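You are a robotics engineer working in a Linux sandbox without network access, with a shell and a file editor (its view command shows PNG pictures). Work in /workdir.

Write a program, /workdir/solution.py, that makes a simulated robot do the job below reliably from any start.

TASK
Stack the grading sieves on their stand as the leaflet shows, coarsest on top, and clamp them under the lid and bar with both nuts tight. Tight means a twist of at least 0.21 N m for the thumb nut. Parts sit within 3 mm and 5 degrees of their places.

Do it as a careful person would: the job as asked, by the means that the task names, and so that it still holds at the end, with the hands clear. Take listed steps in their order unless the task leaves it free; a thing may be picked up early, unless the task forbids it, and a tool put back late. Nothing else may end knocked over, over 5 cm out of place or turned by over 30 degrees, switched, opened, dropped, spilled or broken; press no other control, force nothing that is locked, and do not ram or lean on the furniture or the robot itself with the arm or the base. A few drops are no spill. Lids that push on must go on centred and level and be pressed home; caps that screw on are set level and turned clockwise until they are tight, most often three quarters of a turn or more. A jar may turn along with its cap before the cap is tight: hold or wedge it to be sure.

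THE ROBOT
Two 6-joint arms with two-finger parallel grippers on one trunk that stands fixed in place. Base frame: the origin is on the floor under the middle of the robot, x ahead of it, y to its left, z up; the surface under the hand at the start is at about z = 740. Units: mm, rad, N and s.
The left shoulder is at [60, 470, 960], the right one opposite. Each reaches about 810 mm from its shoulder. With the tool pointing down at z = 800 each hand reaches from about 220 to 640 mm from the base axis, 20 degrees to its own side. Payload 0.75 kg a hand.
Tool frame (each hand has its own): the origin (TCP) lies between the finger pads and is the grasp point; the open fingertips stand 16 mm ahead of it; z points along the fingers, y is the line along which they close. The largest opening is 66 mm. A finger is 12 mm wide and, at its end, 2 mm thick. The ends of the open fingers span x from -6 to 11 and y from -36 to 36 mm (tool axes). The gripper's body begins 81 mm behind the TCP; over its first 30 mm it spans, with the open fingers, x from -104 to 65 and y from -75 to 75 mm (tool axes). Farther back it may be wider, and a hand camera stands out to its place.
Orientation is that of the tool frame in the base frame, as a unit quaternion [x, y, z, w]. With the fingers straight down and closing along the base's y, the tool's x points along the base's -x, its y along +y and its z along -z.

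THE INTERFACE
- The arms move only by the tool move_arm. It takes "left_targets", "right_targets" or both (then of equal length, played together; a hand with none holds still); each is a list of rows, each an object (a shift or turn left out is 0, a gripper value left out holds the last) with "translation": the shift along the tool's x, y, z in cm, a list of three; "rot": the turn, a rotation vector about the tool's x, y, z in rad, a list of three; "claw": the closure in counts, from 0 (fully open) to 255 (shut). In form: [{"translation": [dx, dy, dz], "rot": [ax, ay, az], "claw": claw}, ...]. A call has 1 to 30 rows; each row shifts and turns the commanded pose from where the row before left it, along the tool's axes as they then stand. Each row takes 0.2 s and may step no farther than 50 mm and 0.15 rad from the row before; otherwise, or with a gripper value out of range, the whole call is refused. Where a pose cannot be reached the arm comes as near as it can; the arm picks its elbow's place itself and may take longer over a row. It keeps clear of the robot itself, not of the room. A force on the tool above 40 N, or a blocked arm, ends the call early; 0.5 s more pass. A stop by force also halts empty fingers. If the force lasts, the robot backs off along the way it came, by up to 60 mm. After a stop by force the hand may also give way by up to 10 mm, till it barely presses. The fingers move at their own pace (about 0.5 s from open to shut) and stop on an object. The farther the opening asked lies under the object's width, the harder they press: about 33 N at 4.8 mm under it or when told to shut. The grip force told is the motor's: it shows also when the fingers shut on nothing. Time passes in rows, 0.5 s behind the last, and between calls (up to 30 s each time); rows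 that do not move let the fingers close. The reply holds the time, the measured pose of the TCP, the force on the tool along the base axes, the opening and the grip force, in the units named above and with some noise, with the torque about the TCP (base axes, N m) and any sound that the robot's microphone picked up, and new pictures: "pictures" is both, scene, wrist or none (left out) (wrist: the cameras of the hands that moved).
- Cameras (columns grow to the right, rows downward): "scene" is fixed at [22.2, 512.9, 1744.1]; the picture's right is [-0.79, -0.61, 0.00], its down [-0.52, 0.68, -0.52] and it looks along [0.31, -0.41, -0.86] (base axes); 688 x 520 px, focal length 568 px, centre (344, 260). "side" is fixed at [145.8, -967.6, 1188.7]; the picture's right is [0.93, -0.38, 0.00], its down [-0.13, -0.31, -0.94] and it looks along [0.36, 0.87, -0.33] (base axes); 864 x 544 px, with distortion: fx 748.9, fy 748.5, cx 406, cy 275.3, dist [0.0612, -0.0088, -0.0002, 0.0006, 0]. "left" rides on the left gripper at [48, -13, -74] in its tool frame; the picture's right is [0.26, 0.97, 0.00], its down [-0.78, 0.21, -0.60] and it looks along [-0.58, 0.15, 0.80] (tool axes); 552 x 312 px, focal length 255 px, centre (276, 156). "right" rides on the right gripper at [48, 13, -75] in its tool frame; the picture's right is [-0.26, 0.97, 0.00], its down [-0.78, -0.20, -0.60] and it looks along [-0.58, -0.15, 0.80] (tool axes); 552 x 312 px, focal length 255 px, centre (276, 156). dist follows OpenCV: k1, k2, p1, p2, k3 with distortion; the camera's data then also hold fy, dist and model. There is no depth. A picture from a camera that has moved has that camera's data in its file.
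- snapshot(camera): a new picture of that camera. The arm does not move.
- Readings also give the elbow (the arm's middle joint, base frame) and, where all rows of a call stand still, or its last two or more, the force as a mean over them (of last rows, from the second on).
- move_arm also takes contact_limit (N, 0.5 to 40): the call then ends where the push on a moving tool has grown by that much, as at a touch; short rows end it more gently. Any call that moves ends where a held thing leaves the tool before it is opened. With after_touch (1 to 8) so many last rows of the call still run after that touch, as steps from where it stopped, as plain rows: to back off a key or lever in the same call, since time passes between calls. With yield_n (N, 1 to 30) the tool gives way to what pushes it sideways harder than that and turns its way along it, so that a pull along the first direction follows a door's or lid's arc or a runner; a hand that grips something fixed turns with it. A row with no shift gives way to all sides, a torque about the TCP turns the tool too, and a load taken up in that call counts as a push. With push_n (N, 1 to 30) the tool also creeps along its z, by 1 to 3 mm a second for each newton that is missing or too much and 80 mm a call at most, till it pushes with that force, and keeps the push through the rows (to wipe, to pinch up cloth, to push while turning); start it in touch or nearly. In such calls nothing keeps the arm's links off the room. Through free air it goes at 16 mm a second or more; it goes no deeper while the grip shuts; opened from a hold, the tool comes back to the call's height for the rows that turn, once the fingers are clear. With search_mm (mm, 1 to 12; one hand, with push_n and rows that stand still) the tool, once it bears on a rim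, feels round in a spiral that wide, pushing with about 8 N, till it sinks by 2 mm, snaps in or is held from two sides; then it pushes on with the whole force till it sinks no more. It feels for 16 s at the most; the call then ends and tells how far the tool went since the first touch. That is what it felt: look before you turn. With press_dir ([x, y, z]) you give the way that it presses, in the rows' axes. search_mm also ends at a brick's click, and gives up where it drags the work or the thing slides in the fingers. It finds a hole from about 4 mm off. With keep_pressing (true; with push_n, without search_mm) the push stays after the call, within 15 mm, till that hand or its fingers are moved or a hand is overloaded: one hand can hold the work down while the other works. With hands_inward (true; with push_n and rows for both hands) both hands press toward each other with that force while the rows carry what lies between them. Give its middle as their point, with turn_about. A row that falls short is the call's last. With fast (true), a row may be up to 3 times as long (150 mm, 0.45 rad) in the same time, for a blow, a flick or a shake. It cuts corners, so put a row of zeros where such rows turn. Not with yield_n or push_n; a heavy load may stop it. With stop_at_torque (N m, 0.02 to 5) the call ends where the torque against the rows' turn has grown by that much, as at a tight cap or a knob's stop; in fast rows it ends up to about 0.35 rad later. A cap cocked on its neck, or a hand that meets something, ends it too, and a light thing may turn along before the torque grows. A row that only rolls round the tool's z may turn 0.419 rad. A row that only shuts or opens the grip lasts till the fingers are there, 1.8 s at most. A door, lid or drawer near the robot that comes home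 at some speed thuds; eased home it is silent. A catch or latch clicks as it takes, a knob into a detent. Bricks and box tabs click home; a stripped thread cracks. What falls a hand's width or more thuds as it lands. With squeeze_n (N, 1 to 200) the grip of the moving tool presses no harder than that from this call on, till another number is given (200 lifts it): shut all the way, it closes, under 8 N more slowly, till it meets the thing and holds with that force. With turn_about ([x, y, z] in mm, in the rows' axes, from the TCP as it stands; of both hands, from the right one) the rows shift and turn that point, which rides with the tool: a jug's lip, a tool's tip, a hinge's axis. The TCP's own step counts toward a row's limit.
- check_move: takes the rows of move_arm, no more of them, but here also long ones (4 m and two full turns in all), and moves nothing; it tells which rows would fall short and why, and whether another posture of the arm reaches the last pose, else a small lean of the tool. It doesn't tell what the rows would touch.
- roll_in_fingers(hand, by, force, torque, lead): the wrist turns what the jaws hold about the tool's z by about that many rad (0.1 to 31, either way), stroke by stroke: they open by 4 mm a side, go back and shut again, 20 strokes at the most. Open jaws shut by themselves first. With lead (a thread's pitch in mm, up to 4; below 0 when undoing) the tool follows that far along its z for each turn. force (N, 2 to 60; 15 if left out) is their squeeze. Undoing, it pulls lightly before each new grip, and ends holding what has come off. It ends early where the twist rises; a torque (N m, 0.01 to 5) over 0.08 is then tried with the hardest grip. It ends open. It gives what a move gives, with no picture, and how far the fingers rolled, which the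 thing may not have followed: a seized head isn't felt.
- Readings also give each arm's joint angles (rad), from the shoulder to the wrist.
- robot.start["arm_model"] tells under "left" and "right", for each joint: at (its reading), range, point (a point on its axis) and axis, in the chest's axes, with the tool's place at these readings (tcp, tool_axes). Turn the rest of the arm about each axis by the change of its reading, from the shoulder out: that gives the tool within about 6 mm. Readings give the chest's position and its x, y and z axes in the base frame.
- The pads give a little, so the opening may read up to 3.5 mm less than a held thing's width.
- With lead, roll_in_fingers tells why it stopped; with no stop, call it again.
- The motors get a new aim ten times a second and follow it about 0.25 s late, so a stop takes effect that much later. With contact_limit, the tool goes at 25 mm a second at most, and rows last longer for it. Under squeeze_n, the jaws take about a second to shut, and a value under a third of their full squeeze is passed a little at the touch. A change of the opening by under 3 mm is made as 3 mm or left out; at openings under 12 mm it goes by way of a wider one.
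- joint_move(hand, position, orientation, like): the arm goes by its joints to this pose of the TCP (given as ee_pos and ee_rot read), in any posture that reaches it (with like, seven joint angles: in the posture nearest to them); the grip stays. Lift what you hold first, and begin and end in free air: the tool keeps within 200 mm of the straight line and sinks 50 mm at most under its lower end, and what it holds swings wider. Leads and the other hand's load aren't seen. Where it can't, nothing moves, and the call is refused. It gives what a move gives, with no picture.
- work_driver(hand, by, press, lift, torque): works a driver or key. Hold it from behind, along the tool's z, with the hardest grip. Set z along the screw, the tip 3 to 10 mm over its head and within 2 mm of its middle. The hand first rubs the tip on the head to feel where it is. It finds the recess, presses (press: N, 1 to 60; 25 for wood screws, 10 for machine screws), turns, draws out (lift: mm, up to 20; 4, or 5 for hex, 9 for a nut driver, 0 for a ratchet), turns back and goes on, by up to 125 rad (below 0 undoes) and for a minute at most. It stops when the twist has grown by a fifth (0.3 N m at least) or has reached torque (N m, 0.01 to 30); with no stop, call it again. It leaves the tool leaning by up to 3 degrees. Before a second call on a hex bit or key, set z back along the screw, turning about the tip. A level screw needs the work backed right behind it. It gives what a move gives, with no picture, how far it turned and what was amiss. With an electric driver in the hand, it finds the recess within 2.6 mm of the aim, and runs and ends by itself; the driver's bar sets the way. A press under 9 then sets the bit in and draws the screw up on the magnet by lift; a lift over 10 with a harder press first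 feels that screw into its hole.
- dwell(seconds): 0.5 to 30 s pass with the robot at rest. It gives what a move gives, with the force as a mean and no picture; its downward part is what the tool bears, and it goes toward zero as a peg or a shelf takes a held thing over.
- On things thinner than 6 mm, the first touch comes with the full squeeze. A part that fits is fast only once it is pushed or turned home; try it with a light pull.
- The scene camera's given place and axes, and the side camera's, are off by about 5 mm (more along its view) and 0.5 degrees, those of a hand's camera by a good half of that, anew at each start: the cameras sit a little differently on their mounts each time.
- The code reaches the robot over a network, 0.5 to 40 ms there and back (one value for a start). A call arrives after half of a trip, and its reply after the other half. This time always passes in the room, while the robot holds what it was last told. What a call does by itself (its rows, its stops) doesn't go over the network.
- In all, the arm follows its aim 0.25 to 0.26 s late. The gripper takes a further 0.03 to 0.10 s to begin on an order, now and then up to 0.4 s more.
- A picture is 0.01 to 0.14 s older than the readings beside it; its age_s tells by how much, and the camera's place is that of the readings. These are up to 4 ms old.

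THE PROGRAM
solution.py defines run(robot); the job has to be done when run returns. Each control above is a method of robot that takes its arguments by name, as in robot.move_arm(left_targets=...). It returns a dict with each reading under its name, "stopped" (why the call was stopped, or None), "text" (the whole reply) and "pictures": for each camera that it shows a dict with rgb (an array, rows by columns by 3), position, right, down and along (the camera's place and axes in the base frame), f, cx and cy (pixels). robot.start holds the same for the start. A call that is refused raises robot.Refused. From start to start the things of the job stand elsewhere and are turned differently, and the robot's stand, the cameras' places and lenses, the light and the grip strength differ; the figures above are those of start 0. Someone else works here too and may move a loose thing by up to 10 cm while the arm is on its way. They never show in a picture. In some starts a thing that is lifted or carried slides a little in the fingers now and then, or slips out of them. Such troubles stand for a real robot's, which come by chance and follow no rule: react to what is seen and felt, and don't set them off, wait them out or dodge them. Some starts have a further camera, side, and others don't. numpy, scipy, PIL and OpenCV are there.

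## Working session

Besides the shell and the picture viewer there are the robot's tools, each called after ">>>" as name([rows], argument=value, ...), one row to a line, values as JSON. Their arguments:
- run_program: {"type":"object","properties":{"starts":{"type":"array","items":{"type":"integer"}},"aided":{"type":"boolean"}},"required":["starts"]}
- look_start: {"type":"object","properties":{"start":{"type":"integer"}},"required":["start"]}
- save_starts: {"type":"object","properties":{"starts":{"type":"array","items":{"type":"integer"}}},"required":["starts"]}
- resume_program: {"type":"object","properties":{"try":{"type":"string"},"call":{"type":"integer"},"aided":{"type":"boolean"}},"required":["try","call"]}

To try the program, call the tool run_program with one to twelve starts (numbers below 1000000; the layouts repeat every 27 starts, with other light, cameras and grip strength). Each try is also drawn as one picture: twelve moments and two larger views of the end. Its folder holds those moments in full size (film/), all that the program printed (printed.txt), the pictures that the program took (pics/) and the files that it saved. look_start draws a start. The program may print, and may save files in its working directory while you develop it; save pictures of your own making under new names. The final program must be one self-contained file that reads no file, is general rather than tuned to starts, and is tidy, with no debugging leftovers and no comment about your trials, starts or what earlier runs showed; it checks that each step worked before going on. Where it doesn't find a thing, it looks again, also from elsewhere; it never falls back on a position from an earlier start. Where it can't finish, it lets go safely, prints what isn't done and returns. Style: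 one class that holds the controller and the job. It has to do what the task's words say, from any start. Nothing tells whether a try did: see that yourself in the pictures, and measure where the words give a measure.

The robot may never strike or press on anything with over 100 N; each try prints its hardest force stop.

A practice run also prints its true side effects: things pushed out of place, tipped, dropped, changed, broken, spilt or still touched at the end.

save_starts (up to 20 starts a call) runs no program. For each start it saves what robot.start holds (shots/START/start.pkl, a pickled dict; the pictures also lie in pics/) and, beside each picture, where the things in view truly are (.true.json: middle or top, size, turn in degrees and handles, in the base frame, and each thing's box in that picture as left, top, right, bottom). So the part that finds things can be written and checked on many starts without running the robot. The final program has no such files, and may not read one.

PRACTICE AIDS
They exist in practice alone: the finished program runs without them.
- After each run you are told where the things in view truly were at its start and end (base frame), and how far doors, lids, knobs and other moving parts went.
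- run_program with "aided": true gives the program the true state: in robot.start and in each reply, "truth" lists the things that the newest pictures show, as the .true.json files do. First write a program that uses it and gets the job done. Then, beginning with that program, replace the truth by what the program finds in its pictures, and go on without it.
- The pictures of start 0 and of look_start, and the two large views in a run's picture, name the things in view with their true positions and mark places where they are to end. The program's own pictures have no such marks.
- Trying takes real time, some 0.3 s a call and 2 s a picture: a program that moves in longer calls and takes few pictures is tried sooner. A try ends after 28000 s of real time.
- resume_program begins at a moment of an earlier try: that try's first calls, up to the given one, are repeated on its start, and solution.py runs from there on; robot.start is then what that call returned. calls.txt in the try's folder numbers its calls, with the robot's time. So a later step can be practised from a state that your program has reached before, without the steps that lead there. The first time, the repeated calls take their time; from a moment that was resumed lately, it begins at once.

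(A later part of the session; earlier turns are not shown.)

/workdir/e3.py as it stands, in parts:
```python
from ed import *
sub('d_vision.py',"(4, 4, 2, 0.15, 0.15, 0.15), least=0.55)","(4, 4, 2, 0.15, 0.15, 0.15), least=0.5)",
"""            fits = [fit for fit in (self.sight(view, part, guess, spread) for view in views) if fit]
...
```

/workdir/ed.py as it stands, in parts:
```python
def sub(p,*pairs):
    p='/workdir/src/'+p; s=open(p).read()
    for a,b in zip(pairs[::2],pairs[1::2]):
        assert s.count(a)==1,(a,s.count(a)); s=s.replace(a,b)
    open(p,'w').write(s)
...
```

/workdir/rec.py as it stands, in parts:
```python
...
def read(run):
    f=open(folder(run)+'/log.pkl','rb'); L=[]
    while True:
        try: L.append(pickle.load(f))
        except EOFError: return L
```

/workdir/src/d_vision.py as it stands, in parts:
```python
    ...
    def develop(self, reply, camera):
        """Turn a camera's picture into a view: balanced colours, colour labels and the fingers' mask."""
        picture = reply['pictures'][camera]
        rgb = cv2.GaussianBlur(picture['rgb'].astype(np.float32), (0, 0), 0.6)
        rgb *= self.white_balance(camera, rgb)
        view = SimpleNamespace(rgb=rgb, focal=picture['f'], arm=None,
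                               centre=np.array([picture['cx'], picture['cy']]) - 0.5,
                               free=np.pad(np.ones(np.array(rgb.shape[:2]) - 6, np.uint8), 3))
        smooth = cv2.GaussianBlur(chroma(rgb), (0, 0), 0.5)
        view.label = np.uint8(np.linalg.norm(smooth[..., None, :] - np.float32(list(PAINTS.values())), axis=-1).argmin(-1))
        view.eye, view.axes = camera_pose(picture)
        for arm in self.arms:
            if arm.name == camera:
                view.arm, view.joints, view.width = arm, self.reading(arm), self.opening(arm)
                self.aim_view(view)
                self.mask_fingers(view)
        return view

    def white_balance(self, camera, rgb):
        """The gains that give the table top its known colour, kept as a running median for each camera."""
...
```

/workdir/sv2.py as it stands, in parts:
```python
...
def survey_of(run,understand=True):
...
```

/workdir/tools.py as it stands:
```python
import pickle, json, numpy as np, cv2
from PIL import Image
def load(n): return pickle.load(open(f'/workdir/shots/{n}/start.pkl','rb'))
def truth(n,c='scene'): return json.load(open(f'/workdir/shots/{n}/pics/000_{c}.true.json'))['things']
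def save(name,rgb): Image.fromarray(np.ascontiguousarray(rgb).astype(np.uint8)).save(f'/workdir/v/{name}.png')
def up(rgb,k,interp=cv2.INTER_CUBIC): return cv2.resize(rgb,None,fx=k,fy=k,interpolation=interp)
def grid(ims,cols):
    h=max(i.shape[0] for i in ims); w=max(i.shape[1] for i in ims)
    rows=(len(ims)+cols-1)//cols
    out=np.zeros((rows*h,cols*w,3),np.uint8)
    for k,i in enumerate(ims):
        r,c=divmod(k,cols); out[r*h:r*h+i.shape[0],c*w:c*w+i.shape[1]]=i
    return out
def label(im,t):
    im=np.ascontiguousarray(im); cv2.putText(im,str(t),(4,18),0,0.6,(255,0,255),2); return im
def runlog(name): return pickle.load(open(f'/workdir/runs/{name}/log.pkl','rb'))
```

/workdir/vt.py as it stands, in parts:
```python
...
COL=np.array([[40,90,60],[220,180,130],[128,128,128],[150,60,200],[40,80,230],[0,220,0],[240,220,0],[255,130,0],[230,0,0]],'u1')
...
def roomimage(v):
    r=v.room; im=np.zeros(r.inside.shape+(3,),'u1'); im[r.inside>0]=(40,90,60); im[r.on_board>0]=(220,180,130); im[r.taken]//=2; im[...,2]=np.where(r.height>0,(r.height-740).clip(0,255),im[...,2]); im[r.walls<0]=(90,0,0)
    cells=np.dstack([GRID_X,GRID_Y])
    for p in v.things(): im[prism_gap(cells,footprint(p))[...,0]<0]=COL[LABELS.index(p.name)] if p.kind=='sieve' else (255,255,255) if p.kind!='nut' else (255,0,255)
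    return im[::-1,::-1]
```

View /workdir/v/a.png

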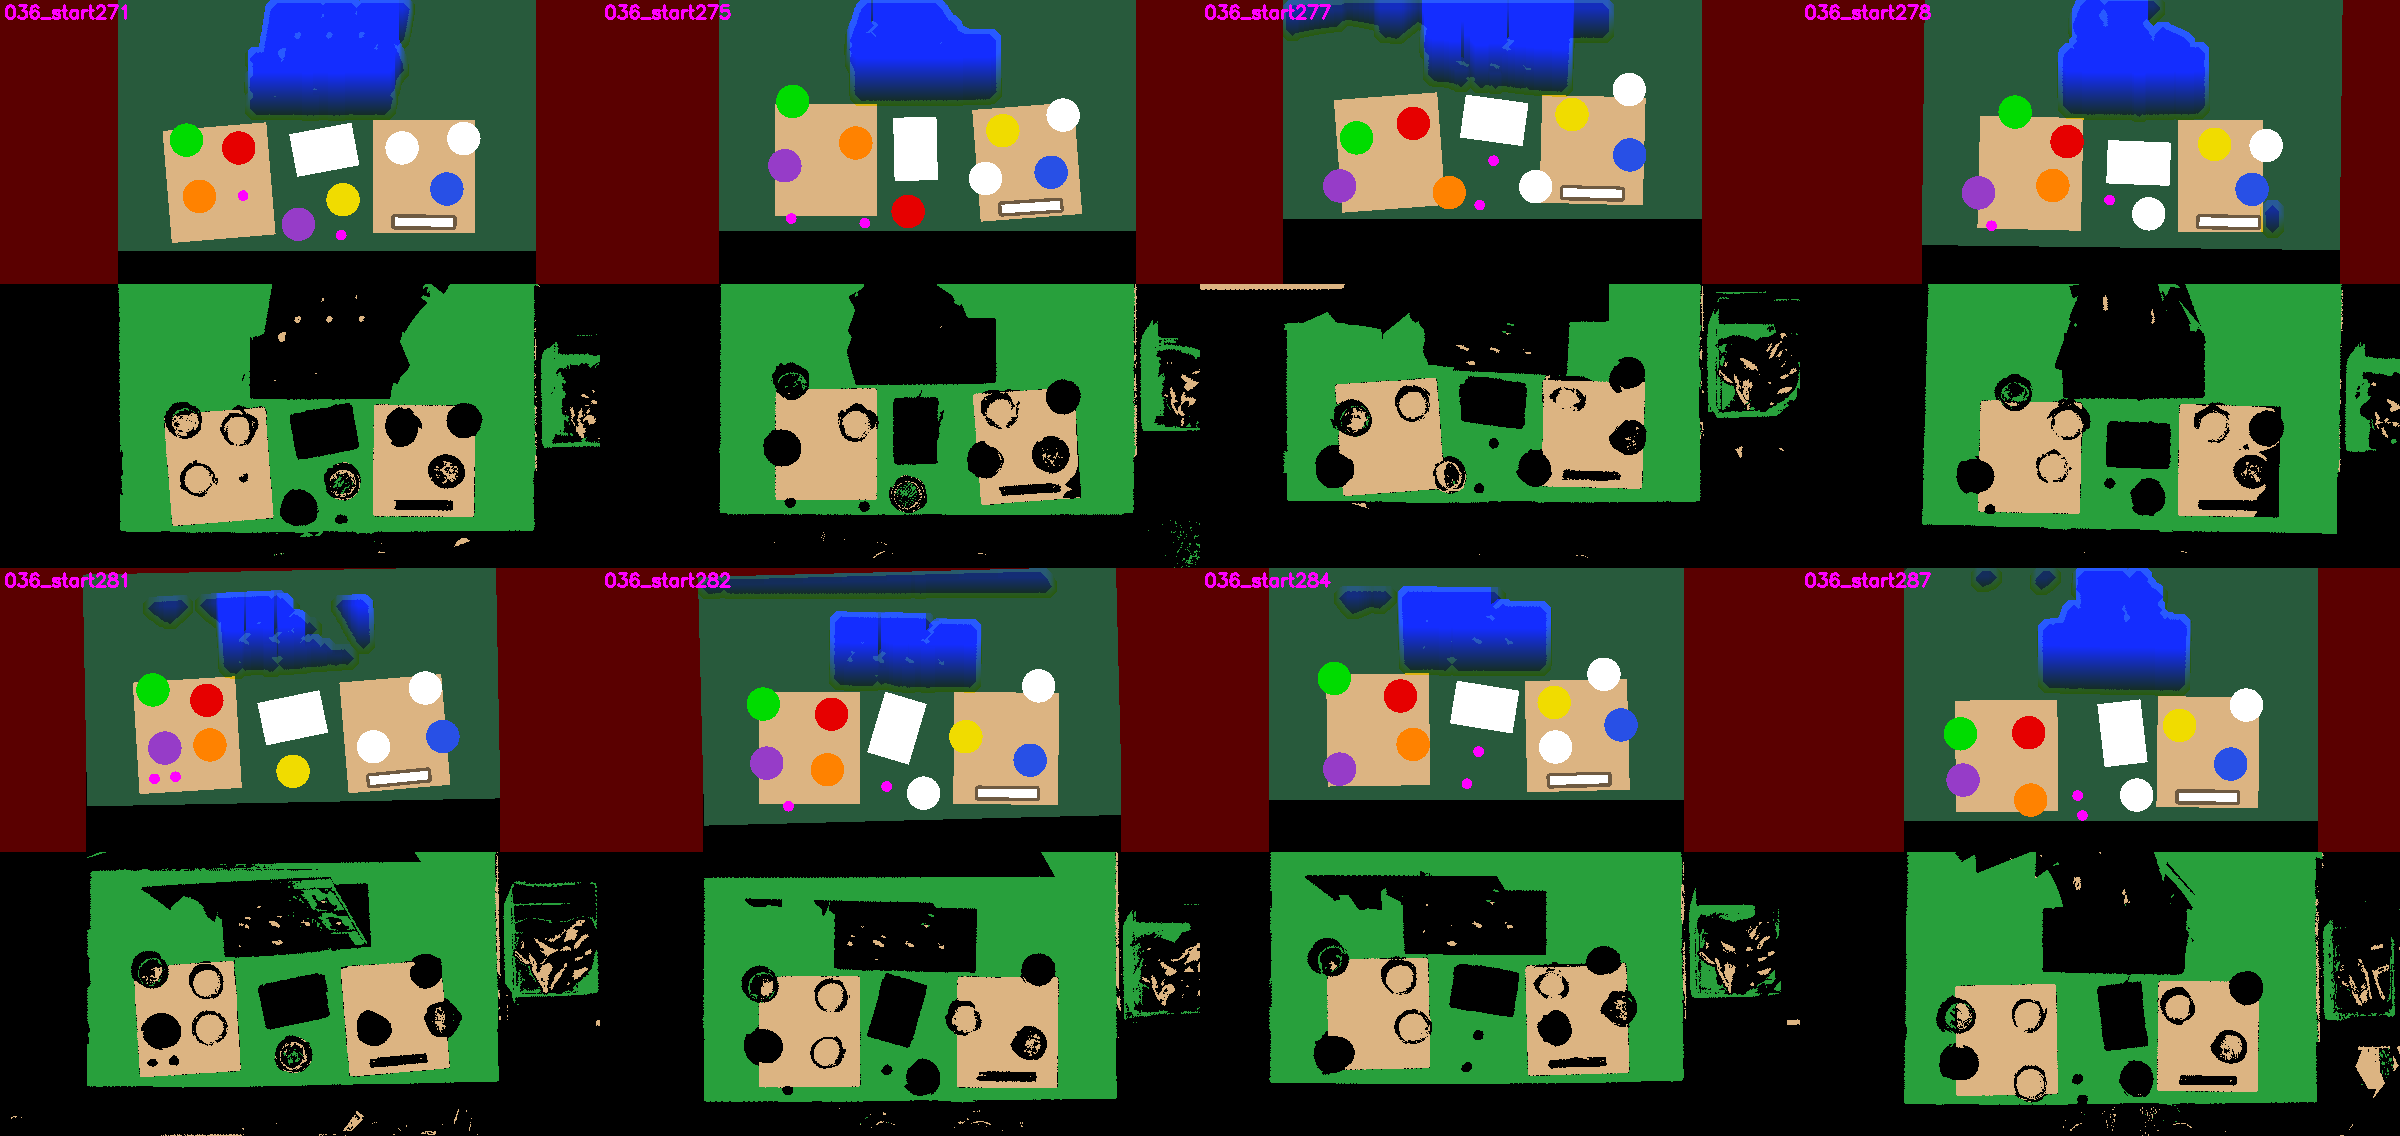

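```bash
cd /workdir; python - <<'E'
from ed import *
sub('d_vision.py',"""        rgb *= self.white_balance(camera, rgb)
""","""        clipped = rgb > 245
        rgb *= self.white_balance(camera, rgb)
        rgb = np.where(clipped, rgb.max(-1, keepdims=True), rgb)
""")
E
cat > t81.py <<'E'
from sv2 import *
for run in sys.argv[1:]:
    v,views,scene=survey_of(run)
    n=run.split('start')[1]
    print(run,[(p.name,None if p.place is None else p.place.round().tolist()) for p in [v.stand]+v.parts],flush=True)
    print('  clipped share',np.round([(w.rgb.max(-1)>245).mean() for w in views+[scene]],2).max())
    save('n_'+run,label(np.vstack([roomimage(v),cv2.resize(COL[scene.label],(600,453),interpolation=0)]),run))
E
export OMP_NUM_THREADS=1; python build.py; python /tmp/lint.py
(timeout 400 python t81.py 036_start281 036_start271 > f1.txt 2>&1 &  timeout 400 python t81.py 036_start278 036_start287 > f2.txt 2>&1; wait); cat f1.txt f2.txt
python - <<'E'
from tools import *
import glob
save('a',grid([np.array(Image.open(f)) for f in sorted(glob.glob('v/n_036*.png'))],4))
for t in truth(281): print(t['name'],t.get('centre'))
E
```

```text
unused arg aim_view self
unused local plan_view share
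unused local plan_view share
unused arg pinch_pose self
unused arg misfit self
names ['_']
attrs []
defs ['__init__']
classes ['SieveStacker'] lines 2020 longest 132
['def footprint(part):', '            others = [footprint(other) for other in self.things() if other is not part]', '        known = prism_gap(cells, [footprint(part) for part in self.things()]).min(-1) < 25', '            self.room.taken |= prism_gap(cells, footprint(bar))[..., 0] < 10', '        return self.stand.place is not None and prism_gap(place, footprint(self.stand))[0] < 0', '        prisms = [footprint(part) for part in self.things() if not any(part is other for other in but)]', "            print('Setback:', trouble)", "        print('Not done: ' + '; '.join(undone) if undone else 'The sieves are stacked and clamped.')"]
036_start281 [('stand', [551.0, 120.0, 739.0]), ('pan', [464.0, -122.0, 748.0]), ('purple', [460.0, 503.0, 748.0]), ('blue', [493.0, -331.0, 749.0]), ('green', [635.0, 540.0, 748.0]), ('yellow', [390.0, 120.0, 740.0]), ('orange', [469.0, 369.0, 748.0]), ('red', [603.0, 378.0, 747.0]), ('lid', [641.0, -277.0, 748.0]), ('bar', [371.0, -198.0, 755.0]), ('first nut', [368.0, 535.0, 748.0]), ('second nut', [375.0, 472.0, 749.0])]
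  clipped share 0.05
036_start271 [('stand', [551.0, 25.0, 740.0]), ('pan', [557.0, -208.0, 748.0]), ('purple', [327.0, 103.0, 740.0]), ('blue', [433.0, -342.0, 748.0]), ('green', [580.0, 439.0, 749.0]), ('yellow', [401.0, -31.0, 740.0]), ('orange', [411.0, 401.0, 749.0]), ('red', [556.0, 282.0, 749.0]), ('lid', [585.0, -393.0, 748.0]), ('bar', [334.0, -273.0, 755.0]), ('first nut', [414.0, 269.0, 748.0]), ('second nut', [295.0, -25.0, 739.0])]
  clipped share 0.07
036_start278 [('stand', [512.0, -17.0, 740.0]), ('pan', [359.0, -48.0, 741.0]), ('purple', [422.0, 461.0, 747.0]), ('blue', [432.0, -357.0, 748.0]), ('green', [663.0, 353.0, 745.0]), ('yellow', [568.0, -245.0, 747.0]), ('orange', [444.0, 240.0, 748.0]), ('red', [575.0, 198.0, 748.0]), ('lid', [564.0, -400.0, 747.0]), ('bar', [334.0, -288.0, 755.0]), ('first nut', [323.0, 424.0, 748.0]), ('second nut', [401.0, 71.0, 740.0])]
  clipped share 0.09
036_start287 [('stand', [505.0, 31.0, 739.0]), ('pan', [319.0, -12.0, 740.0]), ('purple', [365.0, 508.0, 749.0]), ('blue', [412.0, -294.0, 748.0]), ('green', [503.0, 517.0, 748.0]), ('yellow', [528.0, -140.0, 747.0]), ('orange', [304.0, 307.0, 749.0]), ('red', [506.0, 312.0, 747.0]), ('lid', [589.0, -341.0, 748.0]), ('bar', [313.0, -225.0, 755.0]), ('first nut', [318.0, 165.0, 740.0]), ('second nut', [258.0, 151.0, 740.0])]
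  clipped share 0.07
sieve stand [557.0, 110.0, 854.0]
catch pan [464.0, -131.0, 762.0]
grading sieve [472.0, 498.0, 762.0]
grading sieve [491.0, -340.0, 762.0]
grading sieve [649.0, 532.0, 762.0]
grading sieve [395.0, 112.0, 754.0]
grading sieve [479.0, 362.0, 762.0]
grading sieve [614.0, 369.0, 762.0]
sieve lid [637.0, -290.0, 760.0]
clamp bar [369.0, -205.0, 760.0]
thumb nut [379.0, 530.0, 756.0]
thumb nut [384.0, 467.0, 756.0]
parts board [504.0, -197.0, 747.0]
parts board [510.0, 431.0, 744.0]
```

View /workdir/v/a.png

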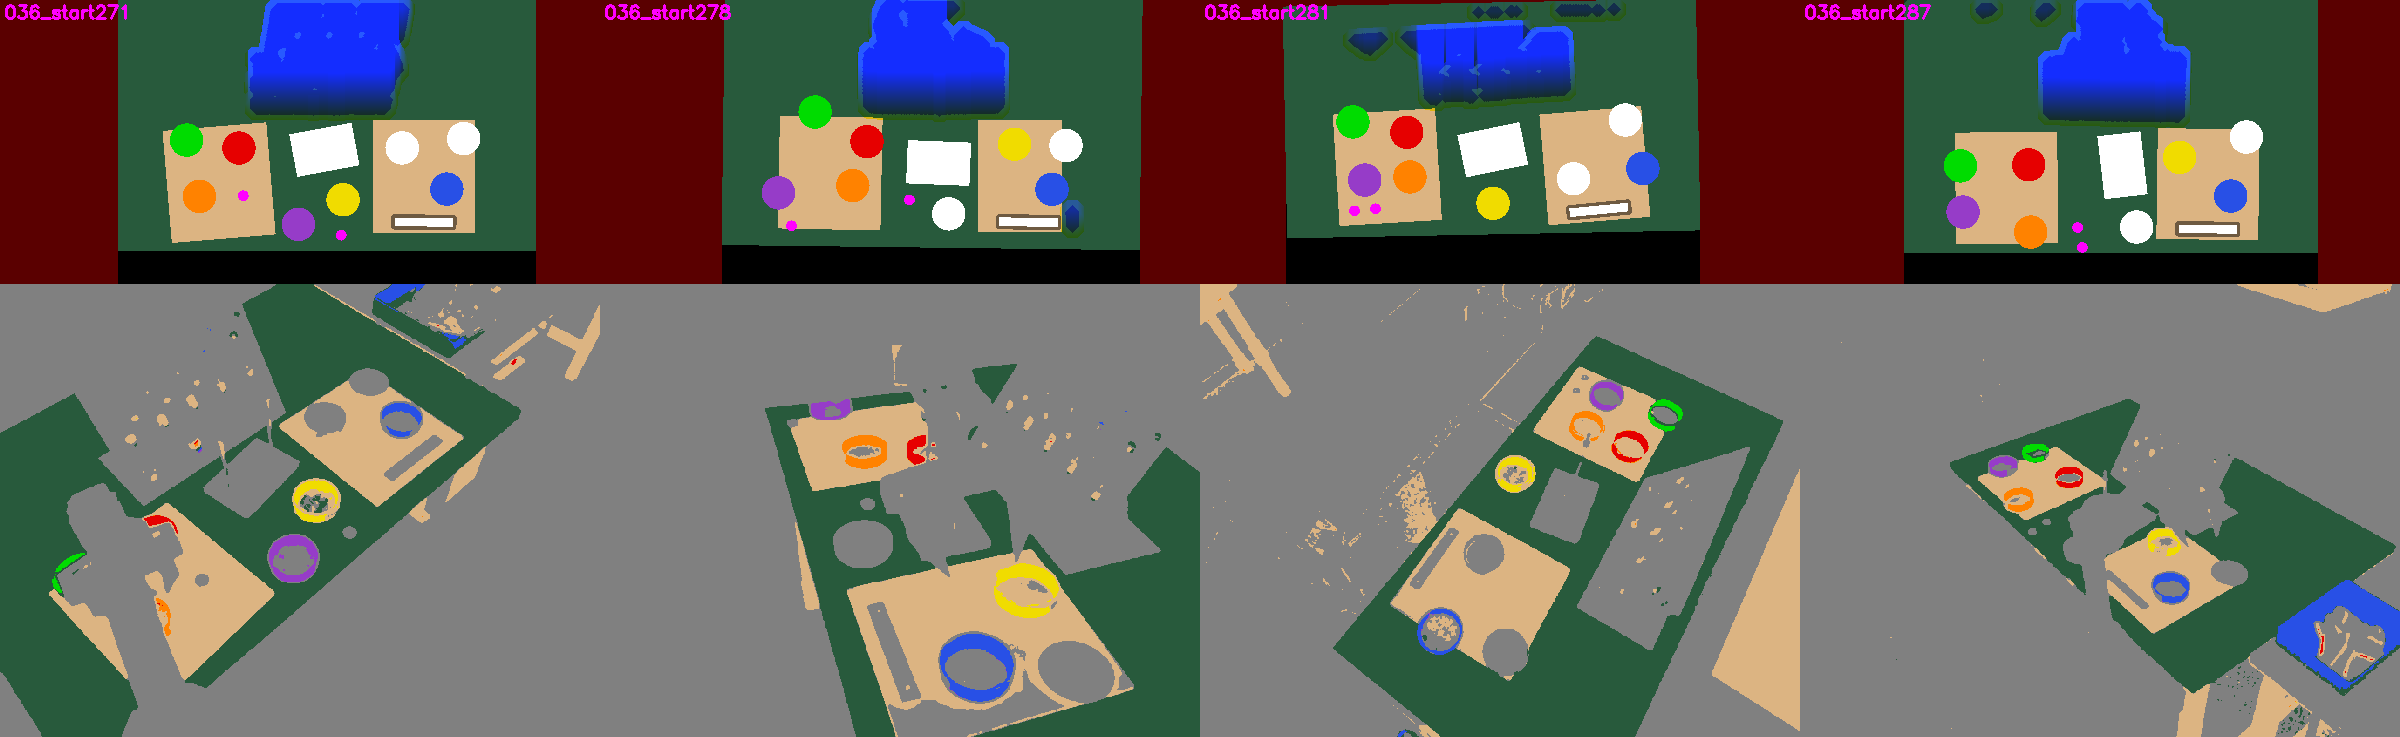

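```bash
cd /workdir; cp job.py solution.py; cp job.py solution_037.py; rm -rf src_037; cp -r src src_037; diff solution_036.py solution.py; python -c "import ast;ast.parse(open('solution.py').read())"
```

```text
659a660
>         clipped = rgb > 245
660a662
>         rgb = np.where(clipped, rgb.max(-1, keepdims=True), rgb)
679c681
<         ratios = ratios[(ratios[:, 0] < 0.87) & (ratios[:, 2] < 0.93)]
---
>         ratios = ratios[ratios[:, 0] * ratios[:, 2] < 0.76]     # greenish, in warm and in cool light alike
681c683
<         for reach in (0.14, 0.1, 0.06, 0.06):
---
>         for reach in (0.28, 0.14, 0.1, 0.06, 0.06):
```

>>> run_program(starts=[281,306,307,310,313,316,318,323,324,326,327,328])

```text
start 281: the program ran to its end; ended at 1427 s after 850 calls; force stops 0; side effects: none; picture: runs/038_start281/film.png
truly, at the start (base frame, mm): sieve stand middle [557.0, 110.0, 854.0], turned -79.0 degrees; catch pan middle [464.0, -131.0, 762.0], turned -86.0 degrees; grading sieve middle [472.0, 498.0, 762.0], turned -87.0 degrees; grading sieve middle [491.0, -340.0, 762.0], turned -175.0 degrees; grading sieve middle [649.0, 532.0, 762.0], turned 84.0 degrees; grading sieve middle [395.0, 112.0, 754.0], turned 72.0 degrees; grading sieve middle [479.0, 362.0, 762.0], turned -87.0 degrees; grading sieve middle [614.0, 369.0, 762.0], turned -87.0 degrees; sieve lid middle [637.0, -290.0, 760.0], turned 159.0 degrees; clamp bar middle [369.0, -205.0, 760.0], turned -86.0 degrees; thumb nut middle [379.0, 530.0, 756.0], turned -45.0 degrees; thumb nut middle [384.0, 467.0, 756.0], turned -13.0 degrees; parts board middle [504.0, -197.0, 747.0], turned -86.0 degrees; parts board middle [510.0, 431.0, 744.0], turned -87.0 degrees
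truly, at the end (base frame, mm): sieve stand middle [422.0, 108.0, 854.0], turned -137.0 degrees; catch pan middle [423.0, 108.0, 774.0], turned -61.0 degrees; grading sieve middle [423.0, 108.0, 796.0], turned 81.0 degrees; grading sieve middle [423.0, 107.0, 818.0], turned 114.0 degrees; grading sieve middle [423.0, 108.0, 840.0], turned 51.0 degrees; grading sieve middle [422.0, 108.0, 862.0], turned -62.0 degrees; grading sieve middle [422.0, 107.0, 884.0], turned 126.0 degrees; grading sieve middle [421.0, 107.0, 906.0], turned -107.0 degrees; sieve lid middle [421.0, 106.0, 927.0], turned 177.0 degrees; clamp bar middle [421.0, 108.0, 946.0], turned -137.0 degrees; thumb nut middle [475.0, 157.0, 959.0], turned 165.0 degrees; thumb nut middle [370.0, 59.0, 959.0], turned -177.0 degrees; parts board middle [510.0, 431.0, 744.0], turned -87.0 degrees; parts board middle [504.0, -197.0, 747.0], turned -86.0 degrees
Setback: the pan slipped out of the fingers
The sieves are stacked and clamped.

start 306: the program ran to its end; ended at 1080 s after 669 calls; force stops 0; side effects: none; picture: runs/038_start306/film.png
truly, at the start (base frame, mm): sieve stand middle [518.0, 236.0, 854.0], turned 67.0 degrees; catch pan middle [424.0, 8.0, 762.0], turned -93.0 degrees; grading sieve middle [322.0, 594.0, 762.0], turned 77.0 degrees; grading sieve middle [428.0, -162.0, 762.0], turned 28.0 degrees; grading sieve middle [594.0, 719.0, 761.0], turned 62.0 degrees; grading sieve middle [559.0, 1.0, 762.0], turned -93.0 degrees; grading sieve middle [328.0, 258.0, 754.0], turned -135.0 degrees; grading sieve middle [563.0, 492.0, 762.0], turned -90.0 degrees; sieve lid middle [633.0, -172.0, 758.0], turned 179.0 degrees; clamp bar middle [321.0,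 -55.0, 760.0], turned -93.0 degrees; thumb nut middle [461.0, 459.0, 756.0], turned -119.0 degrees; thumb nut middle [331.0, 484.0, 756.0], turned -90.0 degrees; parts board middle [455.0, -62.0, 747.0], turned -93.0 degrees; parts board middle [463.0, 559.0, 744.0], turned -90.0 degrees; leaflet middle [754.0, 198.0, 873.0], turned -92.0 degrees
truly, at the end (base frame, mm): sieve stand middle [518.0, 236.0, 854.0], turned 67.0 degrees; catch pan middle [519.0, 236.0, 774.0], turned -60.0 degrees; grading sieve middle [519.0, 236.0, 796.0], turned -40.0 degrees; grading sieve middle [519.0, 235.0, 818.0], turned -171.0 degrees; grading sieve middle [519.0, 236.0, 840.0], turned 13.0 degrees; grading sieve middle [519.0, 236.0, 862.0], turned -68.0 degrees; grading sieve middle [519.0, 237.0, 884.0], turned 75.0 degrees; grading sieve middle [519.0, 237.0, 906.0], turned 143.0 degrees; sieve lid middle [520.0, 237.0, 927.0], turned -129.0 degrees; clamp bar middle [519.0, 236.0, 946.0], turned -113.0 degrees; thumb nut middle [490.0, 170.0, 959.0], turned 6.0 degrees; thumb nut middle [546.0, 302.0, 959.0], turned -174.0 degrees; parts board middle [463.0, 559.0, 744.0], turned -90.0 degrees
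Setback: the orange was not at its place
The sieves are stacked and clamped.

start 307: the program ran to its end; ended at 1078 s after 636 calls; force stops 0; side effects: none; picture: runs/038_start307/film.png
truly, at the start (base frame, mm): sieve stand middle [484.0, 23.0, 854.0], turned -133.0 degrees; catch pan middle [411.0, -215.0, 762.0], turned -90.0 degrees; grading sieve middle [310.0, 469.0, 762.0], turned -99.0 degrees; grading sieve middle [404.0, -431.0, 762.0], turned -99.0 degrees; grading sieve middle [507.0, 487.0, 762.0], turned 136.0 degrees; grading sieve middle [546.0, -215.0, 762.0], turned -90.0 degrees; grading sieve middle [429.0, 262.0, 762.0], turned -90.0 degrees; grading sieve middle [589.0, 315.0, 762.0], turned 92.0 degrees; sieve lid middle [589.0, -413.0, 760.0], turned -150.0 degrees; clamp bar middle [311.0, -282.0, 760.0], turned -90.0 degrees; thumb nut middle [298.0, 39.0, 748.0], turned -60.0 degrees; thumb nut middle [288.0, 254.0, 751.0], turned -67.0 degrees; parts board middle [446.0, -283.0, 747.0], turned -90.0 degrees; parts board middle [464.0, 330.0, 744.0], turned -90.0 degrees; leaflet middle [746.0, 18.0, 873.0], turned -90.0 degrees
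truly, at the end (base frame, mm): sieve stand middle [365.0, 35.0, 854.0], turned -132.0 degrees; catch pan middle [365.0, 35.0, 774.0], turned -165.0 degrees; grading sieve middle [365.0, 35.0, 796.0], turned 123.0 degrees; grading sieve middle [364.0, 36.0, 818.0], turned -40.0 degrees; grading sieve middle [365.0, 36.0, 840.0], turned -10.0 degrees; grading sieve middle [365.0, 36.0, 862.0], turned 78.0 degrees; grading sieve middle [366.0, 36.0, 884.0], turned 126.0 degrees; grading sieve middle [366.0, 35.0, 906.0], turned 64.0 degrees; sieve lid middle [366.0, 35.0, 927.0], turned -102.0 degrees; clamp bar middle [364.0, 34.0, 946.0], turned -132.0 degrees; thumb nut middle [317.0, -19.0, 959.0], turned 33.0 degrees; thumb nut middle [413.0, 88.0, 959.0], turned -163.0 degrees; parts board middle [464.0, 330.0, 744.0], turned -90.0 degrees; parts board middle [446.0, -283.0, 747.0], turned -90.0 degrees
The sieves are stacked and clamped.

start 310: the program ran to its end; ended at 1159 s after 693 calls; force stops 0; side effects: none; picture: runs/038_start310/film.png
truly, at the start (base frame, mm): sieve stand middle [482.0, 40.0, 854.0], turned -90.0 degrees; catch pan middle [424.0, -204.0, 762.0], turned -94.0 degrees; grading sieve middle [357.0, 465.0, 762.0], turned 100.0 degrees; grading sieve middle [414.0, -339.0, 762.0], turned -94.0 degrees; grading sieve middle [597.0, 460.0, 762.0], turned -152.0 degrees; grading sieve middle [567.0, -158.0, 762.0], turned 145.0 degrees; grading sieve middle [338.0, 94.0, 754.0], turned 98.0 degrees; grading sieve middle [552.0, 260.0, 762.0], turned -94.0 degrees; sieve lid middle [565.0, -319.0, 760.0], turned 49.0 degrees; clamp bar middle [319.0, -264.0, 760.0], turned -94.0 degrees; thumb nut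 middle [302.0, 331.0, 756.0], turned 147.0 degrees; thumb nut middle [344.0, -67.0, 748.0], turned -85.0 degrees; parts board middle [454.0, -274.0, 747.0], turned -94.0 degrees; parts board middle [456.0, 334.0, 744.0], turned -94.0 degrees; leaflet middle [751.0, 7.0, 873.0], turned -89.0 degrees
truly, at the end (base frame, mm): sieve stand middle [380.0, 40.0, 854.0], turned -124.0 degrees; catch pan middle [380.0, 40.0, 774.0], turned -37.0 degrees; grading sieve middle [380.0, 41.0, 796.0], turned -32.0 degrees; grading sieve middle [380.0, 41.0, 818.0], turned -44.0 degrees; grading sieve middle [380.0, 41.0, 840.0], turned 73.0 degrees; grading sieve middle [379.0, 41.0, 862.0], turned 166.0 degrees; grading sieve middle [379.0, 40.0, 884.0], turned -94.0 degrees; grading sieve middle [379.0, 40.0, 906.0], turned -110.0 degrees; sieve lid middle [379.0, 40.0, 927.0], turned 103.0 degrees; clamp bar middle [380.0, 41.0, 946.0], turned -125.0 degrees; thumb nut middle [420.0, 99.0, 959.0], turned -173.0 degrees; thumb nut middle [339.0, -19.0, 959.0], turned -96.0 degrees; parts board middle [456.0, 334.0, 744.0], turned -94.0 degrees; parts board middle [454.0, -274.0, 747.0], turned -94.0 degrees
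The sieves are stacked and clamped.

start 313: the program ran to its end; ended at 1260 s after 759 calls; force stops 0; side effects: none; picture: runs/038_start313/film.png
truly, at the start (base frame, mm): sieve stand middle [527.0, 204.0, 854.0], turned -115.0 degrees; catch pan middle [349.0, 181.0, 754.0], turned 12.0 degrees; grading sieve middle [411.0, 661.0, 762.0], turned 88.0 degrees; grading sieve middle [416.0, -266.0, 762.0], turned 36.0 degrees; grading sieve middle [569.0, 644.0, 762.0], turned 7.0 degrees; grading sieve middle [565.0, -50.0, 762.0], turned -93.0 degrees; grading sieve middle [428.0, 390.0, 762.0], turned 81.0 degrees; grading sieve middle [564.0, 425.0, 762.0], turned 94.0 degrees; sieve lid middle [580.0, -204.0, 760.0], turned -11.0 degrees; clamp bar middle [327.0, -107.0, 760.0], turned -93.0 degrees; thumb nut middle [381.0, 274.0, 748.0], turned -11.0 degrees; thumb nut middle [303.0, 631.0, 756.0], turned -73.0 degrees; parts board middle [462.0, -113.0, 747.0], turned -93.0 degrees; parts board middle [466.0, 518.0, 744.0], turned -90.0 degrees; leaflet middle [754.0, 233.0, 873.0], turned -91.0 degrees
truly, at the end (base frame, mm): sieve stand middle [454.0, 179.0, 854.0], turned -139.0 degrees; catch pan middle [454.0, 178.0, 774.0], turned -151.0 degrees; grading sieve middle [454.0, 178.0, 796.0], turned -51.0 degrees; grading sieve middle [455.0, 178.0, 818.0], turned 143.0 degrees; grading sieve middle [454.0, 178.0, 840.0], turned -127.0 degrees; grading sieve middle [454.0, 177.0, 862.0], turned -127.0 degrees; grading sieve middle [454.0, 178.0, 884.0], turned -53.0 degrees; grading sieve middle [454.0, 178.0, 906.0], turned -45.0 degrees; sieve lid middle [455.0, 179.0, 927.0], turned -27.0 degrees; clamp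 bar middle [454.0, 179.0, 946.0], turned 41.0 degrees; thumb nut middle [508.0, 226.0, 959.0], turned 114.0 degrees; thumb nut middle [399.0, 131.0, 959.0], turned -4.0 degrees; parts board middle [466.0, 518.0, 744.0], turned -90.0 degrees; tea towel middle [630.0, -554.0, 768.0], its own corners [[637.0, -455.0, 749.0], [737.0, -497.0, 745.0], [693.0, -554.0, 775.0], [513.0, -546.0, 745.0]], 17% lying open
Setback: the red was not at its place
The sieves are stacked and clamped.

start 316: the program ran to its end; ended at 1150 s after 678 calls; force stops 0; side effects: none; picture: runs/038_start316/film.png
truly, at the start (base frame, mm): sieve stand middle [536.0, 28.0, 854.0], turned -34.0 degrees; catch pan middle [468.0, -208.0, 762.0], turned -87.0 degrees; grading sieve middle [398.0, 455.0, 762.0], turned -57.0 degrees; grading sieve middle [475.0, -344.0, 762.0], turned -87.0 degrees; grading sieve middle [545.0, 399.0, 762.0], turned 69.0 degrees; grading sieve middle [604.0, -167.0, 762.0], turned -24.0 degrees; grading sieve middle [472.0, 246.0, 762.0], turned -87.0 degrees; grading sieve middle [607.0, 254.0, 762.0], turned -87.0 degrees; sieve lid middle [667.0, -420.0, 760.0], turned 85.0 degrees; clamp bar middle [372.0, -281.0, 760.0], turned -87.0 degrees; thumb nut middle [665.0, 346.0, 756.0], turned -140.0 degrees; thumb nut middle [366.0, 79.0, 748.0], turned 62.0 degrees; parts board middle [507.0, -274.0, 747.0], turned -87.0 degrees; parts board middle [503.0, 316.0, 744.0], turned -87.0 degrees
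truly, at the end (base frame, mm): sieve stand middle [397.0, -15.0, 854.0], turned -79.0 degrees; catch pan middle [397.0, -15.0, 774.0], turned 25.0 degrees; grading sieve middle [398.0, -14.0, 796.0], turned -145.0 degrees; grading sieve middle [398.0, -14.0, 818.0], turned 26.0 degrees; grading sieve middle [398.0, -14.0, 840.0], turned -26.0 degrees; grading sieve middle [398.0, -15.0, 862.0], turned -52.0 degrees; grading sieve middle [398.0, -15.0, 884.0], turned -179.0 degrees; grading sieve middle [397.0, -15.0, 906.0], turned -84.0 degrees; sieve lid middle [398.0, -15.0, 927.0], turned -174.0 degrees; clamp bar middle [397.0, -16.0, 946.0], turned -79.0 degrees; thumb nut middle [383.0, 55.0, 959.0], turned 128.0 degrees; thumb nut middle [411.0, -86.0, 959.0], turned 13.0 degrees; parts board middle [503.0, 316.0, 744.0], turned -87.0 degrees; parts board middle [507.0, -274.0, 747.0], turned -87.0 degrees
Setback: the green was not at its place
The sieves are stacked and clamped.

start 318: the program ran to its end; ended at 1134 s after 661 calls; force stops 0; side effects: none; picture: runs/038_start318/film.png
truly, at the start (base frame, mm): sieve stand middle [538.0, 1.0, 854.0], turned -85.0 degrees; catch pan middle [359.0, -64.0, 754.0], turned 8.0 degrees; grading sieve middle [409.0, 411.0, 762.0], turned -89.0 degrees; grading sieve middle [432.0, -396.0, 762.0], turned 75.0 degrees; grading sieve middle [574.0, 424.0, 762.0], turned 131.0 degrees; grading sieve middle [554.0, -231.0, 762.0], turned -86.0 degrees; grading sieve middle [413.0, 275.0, 762.0], turned -89.0 degrees; grading sieve middle [548.0, 279.0, 762.0], turned -89.0 degrees; sieve lid middle [563.0, -366.0, 760.0], turned -86.0 degrees; clamp bar middle [324.0, -314.0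, 760.0], turned -86.0 degrees; thumb nut middle [294.0, 342.0, 756.0], turned 44.0 degrees; thumb nut middle [363.0, 48.0, 748.0], turned 126.0 degrees; parts board middle [458.0, -305.0, 747.0], turned -86.0 degrees; parts board middle [446.0, 344.0, 744.0], turned -89.0 degrees; leaflet middle [749.0, -25.0, 873.0], turned -89.0 degrees
truly, at the end (base frame, mm): sieve stand middle [389.0, -2.0, 854.0], turned -84.0 degrees; catch pan middle [389.0, -2.0, 774.0], turned -2.0 degrees; grading sieve middle [389.0, -1.0, 796.0], turned 150.0 degrees; grading sieve middle [390.0, -1.0, 818.0], turned 154.0 degrees; grading sieve middle [390.0, -1.0, 840.0], turned 37.0 degrees; grading sieve middle [390.0, -1.0, 862.0], turned -16.0 degrees; grading sieve middle [391.0, -2.0, 884.0], turned 174.0 degrees; grading sieve middle [390.0, -1.0, 906.0], turned 142.0 degrees; sieve lid middle [390.0, -1.0, 927.0], turned 9.0 degrees; clamp bar middle [390.0, -2.0, 946.0], turned -84.0 degrees; thumb nut middle [381.0, 70.0, 959.0], turned -130.0 degrees; thumb nut middle [397.0, -73.0, 959.0], turned 84.0 degrees; parts board middle [446.0, 344.0, 744.0], turned -89.0 degrees; parts board middle [458.0, -305.0, 747.0], turned -86.0 degrees
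Setback: the blue lies otherwise than it seemed
The sieves are stacked and clamped.

start 323: the program ran to its end; ended at 1172 s after 666 calls; force stops 0; side effects: none; picture: runs/038_start323/film.png
truly, at the start (base frame, mm): sieve stand middle [522.0, 9.0, 854.0], turned -89.0 degrees; catch pan middle [422.0, -176.0, 762.0], turned -32.0 degrees; grading sieve middle [424.0, 400.0, 762.0], turned -93.0 degrees; grading sieve middle [452.0, -374.0, 762.0], turned -118.0 degrees; grading sieve middle [581.0, 405.0, 762.0], turned -39.0 degrees; grading sieve middle [559.0, -224.0, 762.0], turned -92.0 degrees; grading sieve middle [308.0, 272.0, 762.0], turned 42.0 degrees; grading sieve middle [527.0, 213.0, 762.0], turned -163.0 degrees; sieve lid middle [608.0, -370.0, 760.0], turned -136.0 degrees; clamp bar middle [322.0, -285.0, 760.0], turned -92.0 degrees; thumb nut middle [324.0, 80.0, 748.0], turned -125.0 degrees; thumb nut middle [322.0, 477.0, 756.0], turned 157.0 degrees; parts board middle [456.0, 330.0, 744.0], turned -93.0 degrees; parts board middle [457.0, -289.0, 747.0], turned -92.0 degrees; leaflet middle [754.0, -32.0, 873.0], turned -92.0 degrees
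truly, at the end (base frame, mm): sieve stand middle [405.0, -7.0, 854.0], turned -74.0 degrees; catch pan middle [405.0, -7.0, 774.0], turned -37.0 degrees; grading sieve middle [404.0, -7.0, 796.0], turned -176.0 degrees; grading sieve middle [404.0, -7.0, 818.0], turned -33.0 degrees; grading sieve middle [404.0, -7.0, 840.0], turned -118.0 degrees; grading sieve middle [405.0, -7.0, 862.0], turned -23.0 degrees; grading sieve middle [405.0, -6.0, 884.0], turned -43.0 degrees; grading sieve middle [406.0, -6.0, 906.0], turned -141.0 degrees; sieve lid middle [406.0, -7.0, 927.0], turned -31.0 degrees; clamp bar middle [405.0, -8.0, 946.0], turned -73.0 degrees; thumb nut middle [425.0, -76.0, 959.0], turned 57.0 degrees; thumb nut middle [385.0, 62.0, 959.0], turned -23.0 degrees; parts board middle [456.0, 330.0, 744.0], turned -93.0 degrees; parts board middle [457.0, -289.0, 747.0], turned -92.0 degrees
Setback: the second nut was not at its place
Setback: the left arm met something on its way
Setback: the blue lies otherwise than it seemed
The sieves are stacked and clamped.

start 324: the program ran to its end; ended at 1333 s after 816 calls; force stops 0; side effects: none; picture: runs/038_start324/film.png
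truly, at the start (base frame, mm): sieve stand middle [564.0, 32.0, 854.0], turned -87.0 degrees; catch pan middle [457.0, -235.0, 762.0], turned -88.0 degrees; grading sieve middle [368.0, 417.0, 762.0], turned -130.0 degrees; grading sieve middle [461.0, -371.0, 762.0], turned -88.0 degrees; grading sieve middle [648.0, 412.0, 762.0], turned 162.0 degrees; grading sieve middle [403.0, -69.0, 754.0], turned -35.0 degrees; grading sieve middle [468.0, 258.0, 762.0], turned -89.0 degrees; grading sieve middle [603.0, 260.0, 762.0], turned -89.0 degrees; sieve lid middle [646.0, -412.0, 760.0], turned 40.0 degrees; clamp bar middle [359.0, -306.0, 760.0], turned -88.0 degrees; thumb nut middle [443.0, 108.0, 748.0], turned -97.0 degrees; thumb nut middle [428.0, 38.0, 748.0], turned -37.0 degrees; parts board middle [494.0, -302.0, 747.0], turned -88.0 degrees; parts board middle [502.0, 326.0, 744.0], turned -89.0 degrees
truly, at the end (base frame, mm): sieve stand middle [398.0, 14.0, 854.0], turned -110.0 degrees; catch pan middle [397.0, 14.0, 774.0], turned -6.0 degrees; grading sieve middle [398.0, 15.0, 796.0], turned 110.0 degrees; grading sieve middle [398.0, 15.0, 818.0], turned -29.0 degrees; grading sieve middle [399.0, 14.0, 840.0], turned 145.0 degrees; grading sieve middle [399.0, 14.0, 862.0], turned -31.0 degrees; grading sieve middle [400.0, 14.0, 884.0], turned 145.0 degrees; grading sieve middle [400.0, 13.0, 906.0], turned -119.0 degrees; sieve lid middle [400.0, 13.0, 927.0], turned 111.0 degrees; clamp bar middle [398.0, 13.0, 946.0], turned -110.0 degrees; thumb nut middle [422.0, 82.0, 959.0], turned 116.0 degrees; thumb nut middle [373.0, -54.0, 959.0], turned -113.0 degrees; parts board middle [502.0, 326.0, 744.0], turned -89.0 degrees; parts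 board middle [494.0, -302.0, 747.0], turned -88.0 degrees
The sieves are stacked and clamped.

start 326: the program ran to its end; ended at 1210 s after 726 calls; force stops 0; side effects: none; picture: runs/038_start326/film.png
truly, at the start (base frame, mm): sieve stand middle [516.0, 18.0, 854.0], turned -90.0 degrees; catch pan middle [351.0, -121.0, 760.0], turned 118.0 degrees; grading sieve middle [403.0, 436.0, 762.0], turned 84.0 degrees; grading sieve middle [427.0, -364.0, 762.0], turned -89.0 degrees; grading sieve middle [630.0, 417.0, 761.0], turned -162.0 degrees; grading sieve middle [506.0, -177.0, 762.0], turned 136.0 degrees; grading sieve middle [345.0, 228.0, 762.0], turned -77.0 degrees; grading sieve middle [569.0, 189.0, 762.0], turned 80.0 degrees; sieve lid middle [592.0, -413.0, 760.0], turned 96.0 degrees; clamp bar middle [326.0, -298.0, 760.0], turned -89.0 degrees; thumb nut middle [374.0, 58.0, 748.0], turned -97.0 degrees; thumb nut middle [357.0, 8.0, 748.0], turned -91.0 degrees; parts board middle [461.0, -296.0, 747.0], turned -89.0 degrees; parts board middle [458.0, 309.0, 744.0], turned -88.0 degrees
truly, at the end (base frame, mm): sieve stand middle [384.0, 29.0, 854.0], turned -117.0 degrees; catch pan middle [384.0, 29.0, 774.0], turned -173.0 degrees; grading sieve middle [385.0, 29.0, 796.0], turned -44.0 degrees; grading sieve middle [384.0, 29.0, 818.0], turned -28.0 degrees; grading sieve middle [384.0, 29.0, 840.0], turned 160.0 degrees; grading sieve middle [384.0, 29.0, 862.0], turned -163.0 degrees; grading sieve middle [385.0, 29.0, 884.0], turned 156.0 degrees; grading sieve middle [384.0, 29.0, 906.0], turned 63.0 degrees; sieve lid middle [384.0, 29.0, 927.0], turned 162.0 degrees; clamp bar middle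 [383.0, 30.0, 946.0], turned -117.0 degrees; thumb nut middle [417.0, 93.0, 959.0], turned 22.0 degrees; thumb nut middle [351.0, -35.0, 959.0], turned -176.0 degrees; parts board middle [458.0, 309.0, 744.0], turned -88.0 degrees; parts board middle [461.0, -296.0, 747.0], turned -89.0 degrees
Setback: the lid slipped out of the fingers
The sieves are stacked and clamped.

start 327: the program ran to its end; ended at 1145 s after 677 calls; force stops 0; side effects: none; picture: runs/038_start327/film.png
truly, at the start (base frame, mm): sieve stand middle [446.0, -24.0, 854.0], turned -167.0 degrees; catch pan middle [381.0, -214.0, 762.0], turned -90.0 degrees; grading sieve middle [334.0, 460.0, 762.0], turned 54.0 degrees; grading sieve middle [397.0, -451.0, 760.0], turned -61.0 degrees; grading sieve middle [515.0, 440.0, 762.0], turned -116.0 degrees; grading sieve middle [516.0, -214.0, 762.0], turned -90.0 degrees; grading sieve middle [354.0, 253.0, 762.0], turned -91.0 degrees; grading sieve middle [489.0, 251.0, 762.0], turned -91.0 degrees; sieve lid middle [591.0, -374.0, 759.0], turned -28.0 degrees; clamp bar middle [281.0, -282.0, 760.0], turned -90.0 degrees; thumb nut middle [346.0, 106.0, 748.0], turned 10.0 degrees; thumb nut middle [524.0, 99.0, 748.0], turned -74.0 degrees; parts board middle [416.0, -282.0, 747.0], turned -90.0 degrees; parts board middle [391.0, 321.0, 744.0], turned -91.0 degrees
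truly, at the end (base frame, mm): sieve stand middle [370.0, 34.0, 854.0], turned -135.0 degrees; catch pan middle [371.0, 34.0, 774.0], turned 176.0 degrees; grading sieve middle [370.0, 35.0, 796.0], turned -91.0 degrees; grading sieve middle [370.0, 35.0, 818.0], turned -140.0 degrees; grading sieve middle [370.0, 35.0, 840.0], turned 97.0 degrees; grading sieve middle [370.0, 35.0, 862.0], turned 105.0 degrees; grading sieve middle [369.0, 35.0, 884.0], turned 119.0 degrees; grading sieve middle [369.0, 35.0, 906.0], turned 104.0 degrees; sieve lid middle [369.0, 35.0, 927.0], turned 18.0 degrees; clamp bar middle [370.0, 33.0, 946.0], turned -135.0 degrees; thumb nut middle [421.0, 85.0, 959.0], turned 121.0 degrees; thumb nut middle [319.0, -17.0, 959.0], turned 161.0 degrees; parts board middle [391.0, 321.0, 744.0], turned -91.0 degrees; parts board middle [416.0, -282.0, 747.0], turned -90.0 degrees
The sieves are stacked and clamped.

start 328: the program ran to its end; ended at 1111 s after 655 calls; force stops 0; side effects: none; picture: runs/038_start328/film.png
truly, at the start (base frame, mm): sieve stand middle [481.0, 27.0, 854.0], turned -8.0 degrees; catch pan middle [415.0, -188.0, 762.0], turned -93.0 degrees; grading sieve middle [318.0, 531.0, 762.0], turned 26.0 degrees; grading sieve middle [423.0, -342.0, 762.0], turned -19.0 degrees; grading sieve middle [597.0, 385.0, 762.0], turned 94.0 degrees; grading sieve middle [550.0, -195.0, 762.0], turned -93.0 degrees; grading sieve middle [408.0, 317.0, 762.0], turned -91.0 degrees; grading sieve middle [538.0, 246.0, 762.0], turned -17.0 degrees; sieve lid middle [639.0, -334.0, 757.0], turned 57.0 degrees; clamp bar middle [312.0, -251.0, 760.0], turned -93.0 degrees; thumb nut middle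 [296.0, 310.0, 756.0], turned -42.0 degrees; thumb nut middle [315.0, 86.0, 748.0], turned -64.0 degrees; parts board middle [447.0, -258.0, 747.0], turned -93.0 degrees; parts board middle [444.0, 384.0, 744.0], turned -91.0 degrees; leaflet middle [745.0, 77.0, 873.0], turned -90.0 degrees
truly, at the end (base frame, mm): sieve stand middle [354.0, 17.0, 854.0], turned -89.0 degrees; catch pan middle [354.0, 17.0, 774.0], turned 12.0 degrees; grading sieve middle [353.0, 17.0, 796.0], turned -75.0 degrees; grading sieve middle [353.0, 17.0, 818.0], turned 84.0 degrees; grading sieve middle [353.0, 17.0, 840.0], turned 3.0 degrees; grading sieve middle [353.0, 18.0, 862.0], turned -43.0 degrees; grading sieve middle [353.0, 17.0, 884.0], turned 175.0 degrees; grading sieve middle [353.0, 17.0, 906.0], turned -137.0 degrees; sieve lid middle [354.0, 17.0, 927.0], turned 149.0 degrees; clamp bar middle [355.0, 16.0, 946.0], turned -89.0 degrees; thumb nut middle [353.0, 89.0, 959.0], turned -163.0 degrees; thumb nut middle [355.0, -55.0, 959.0], turned -76.0 degrees; parts board middle [444.0, 384.0, 744.0], turned -91.0 degrees; parts board middle [447.0, -258.0, 747.0], turned -93.0 degrees
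The sieves are stacked and clamped.
```

```bash
cd /workdir; cmp solution.py solution_037.py && echo same; cmp solution.py runs/038_start328/solution.py && echo same_as_run; ls runs | tail -15; ls runs/038_start323/film; python - <<'E'
from tools import *
import glob
ims=[]
for r in sorted(glob.glob('runs/038_*')):
    im=np.array(Image.open(r+'/film.png').convert('RGB')); 
    if not ims: print(im.shape)
    ims.append(im)
E
```

```text
same
same_as_run
036_start294
036_start295
036_start304
038_start281
038_start306
038_start307
038_start310
038_start313
038_start316
038_start318
038_start323
038_start324
038_start326
038_start327
038_start328
00_0s.png
01_38s.png
02_77s.png
03_142s.png
04_205s.png
05_291s.png
06_365s.png
07_507s.png
08_698s.png
09_874s.png
10_1026s.png
11_1172s.png
(1000, 1280, 3)
```

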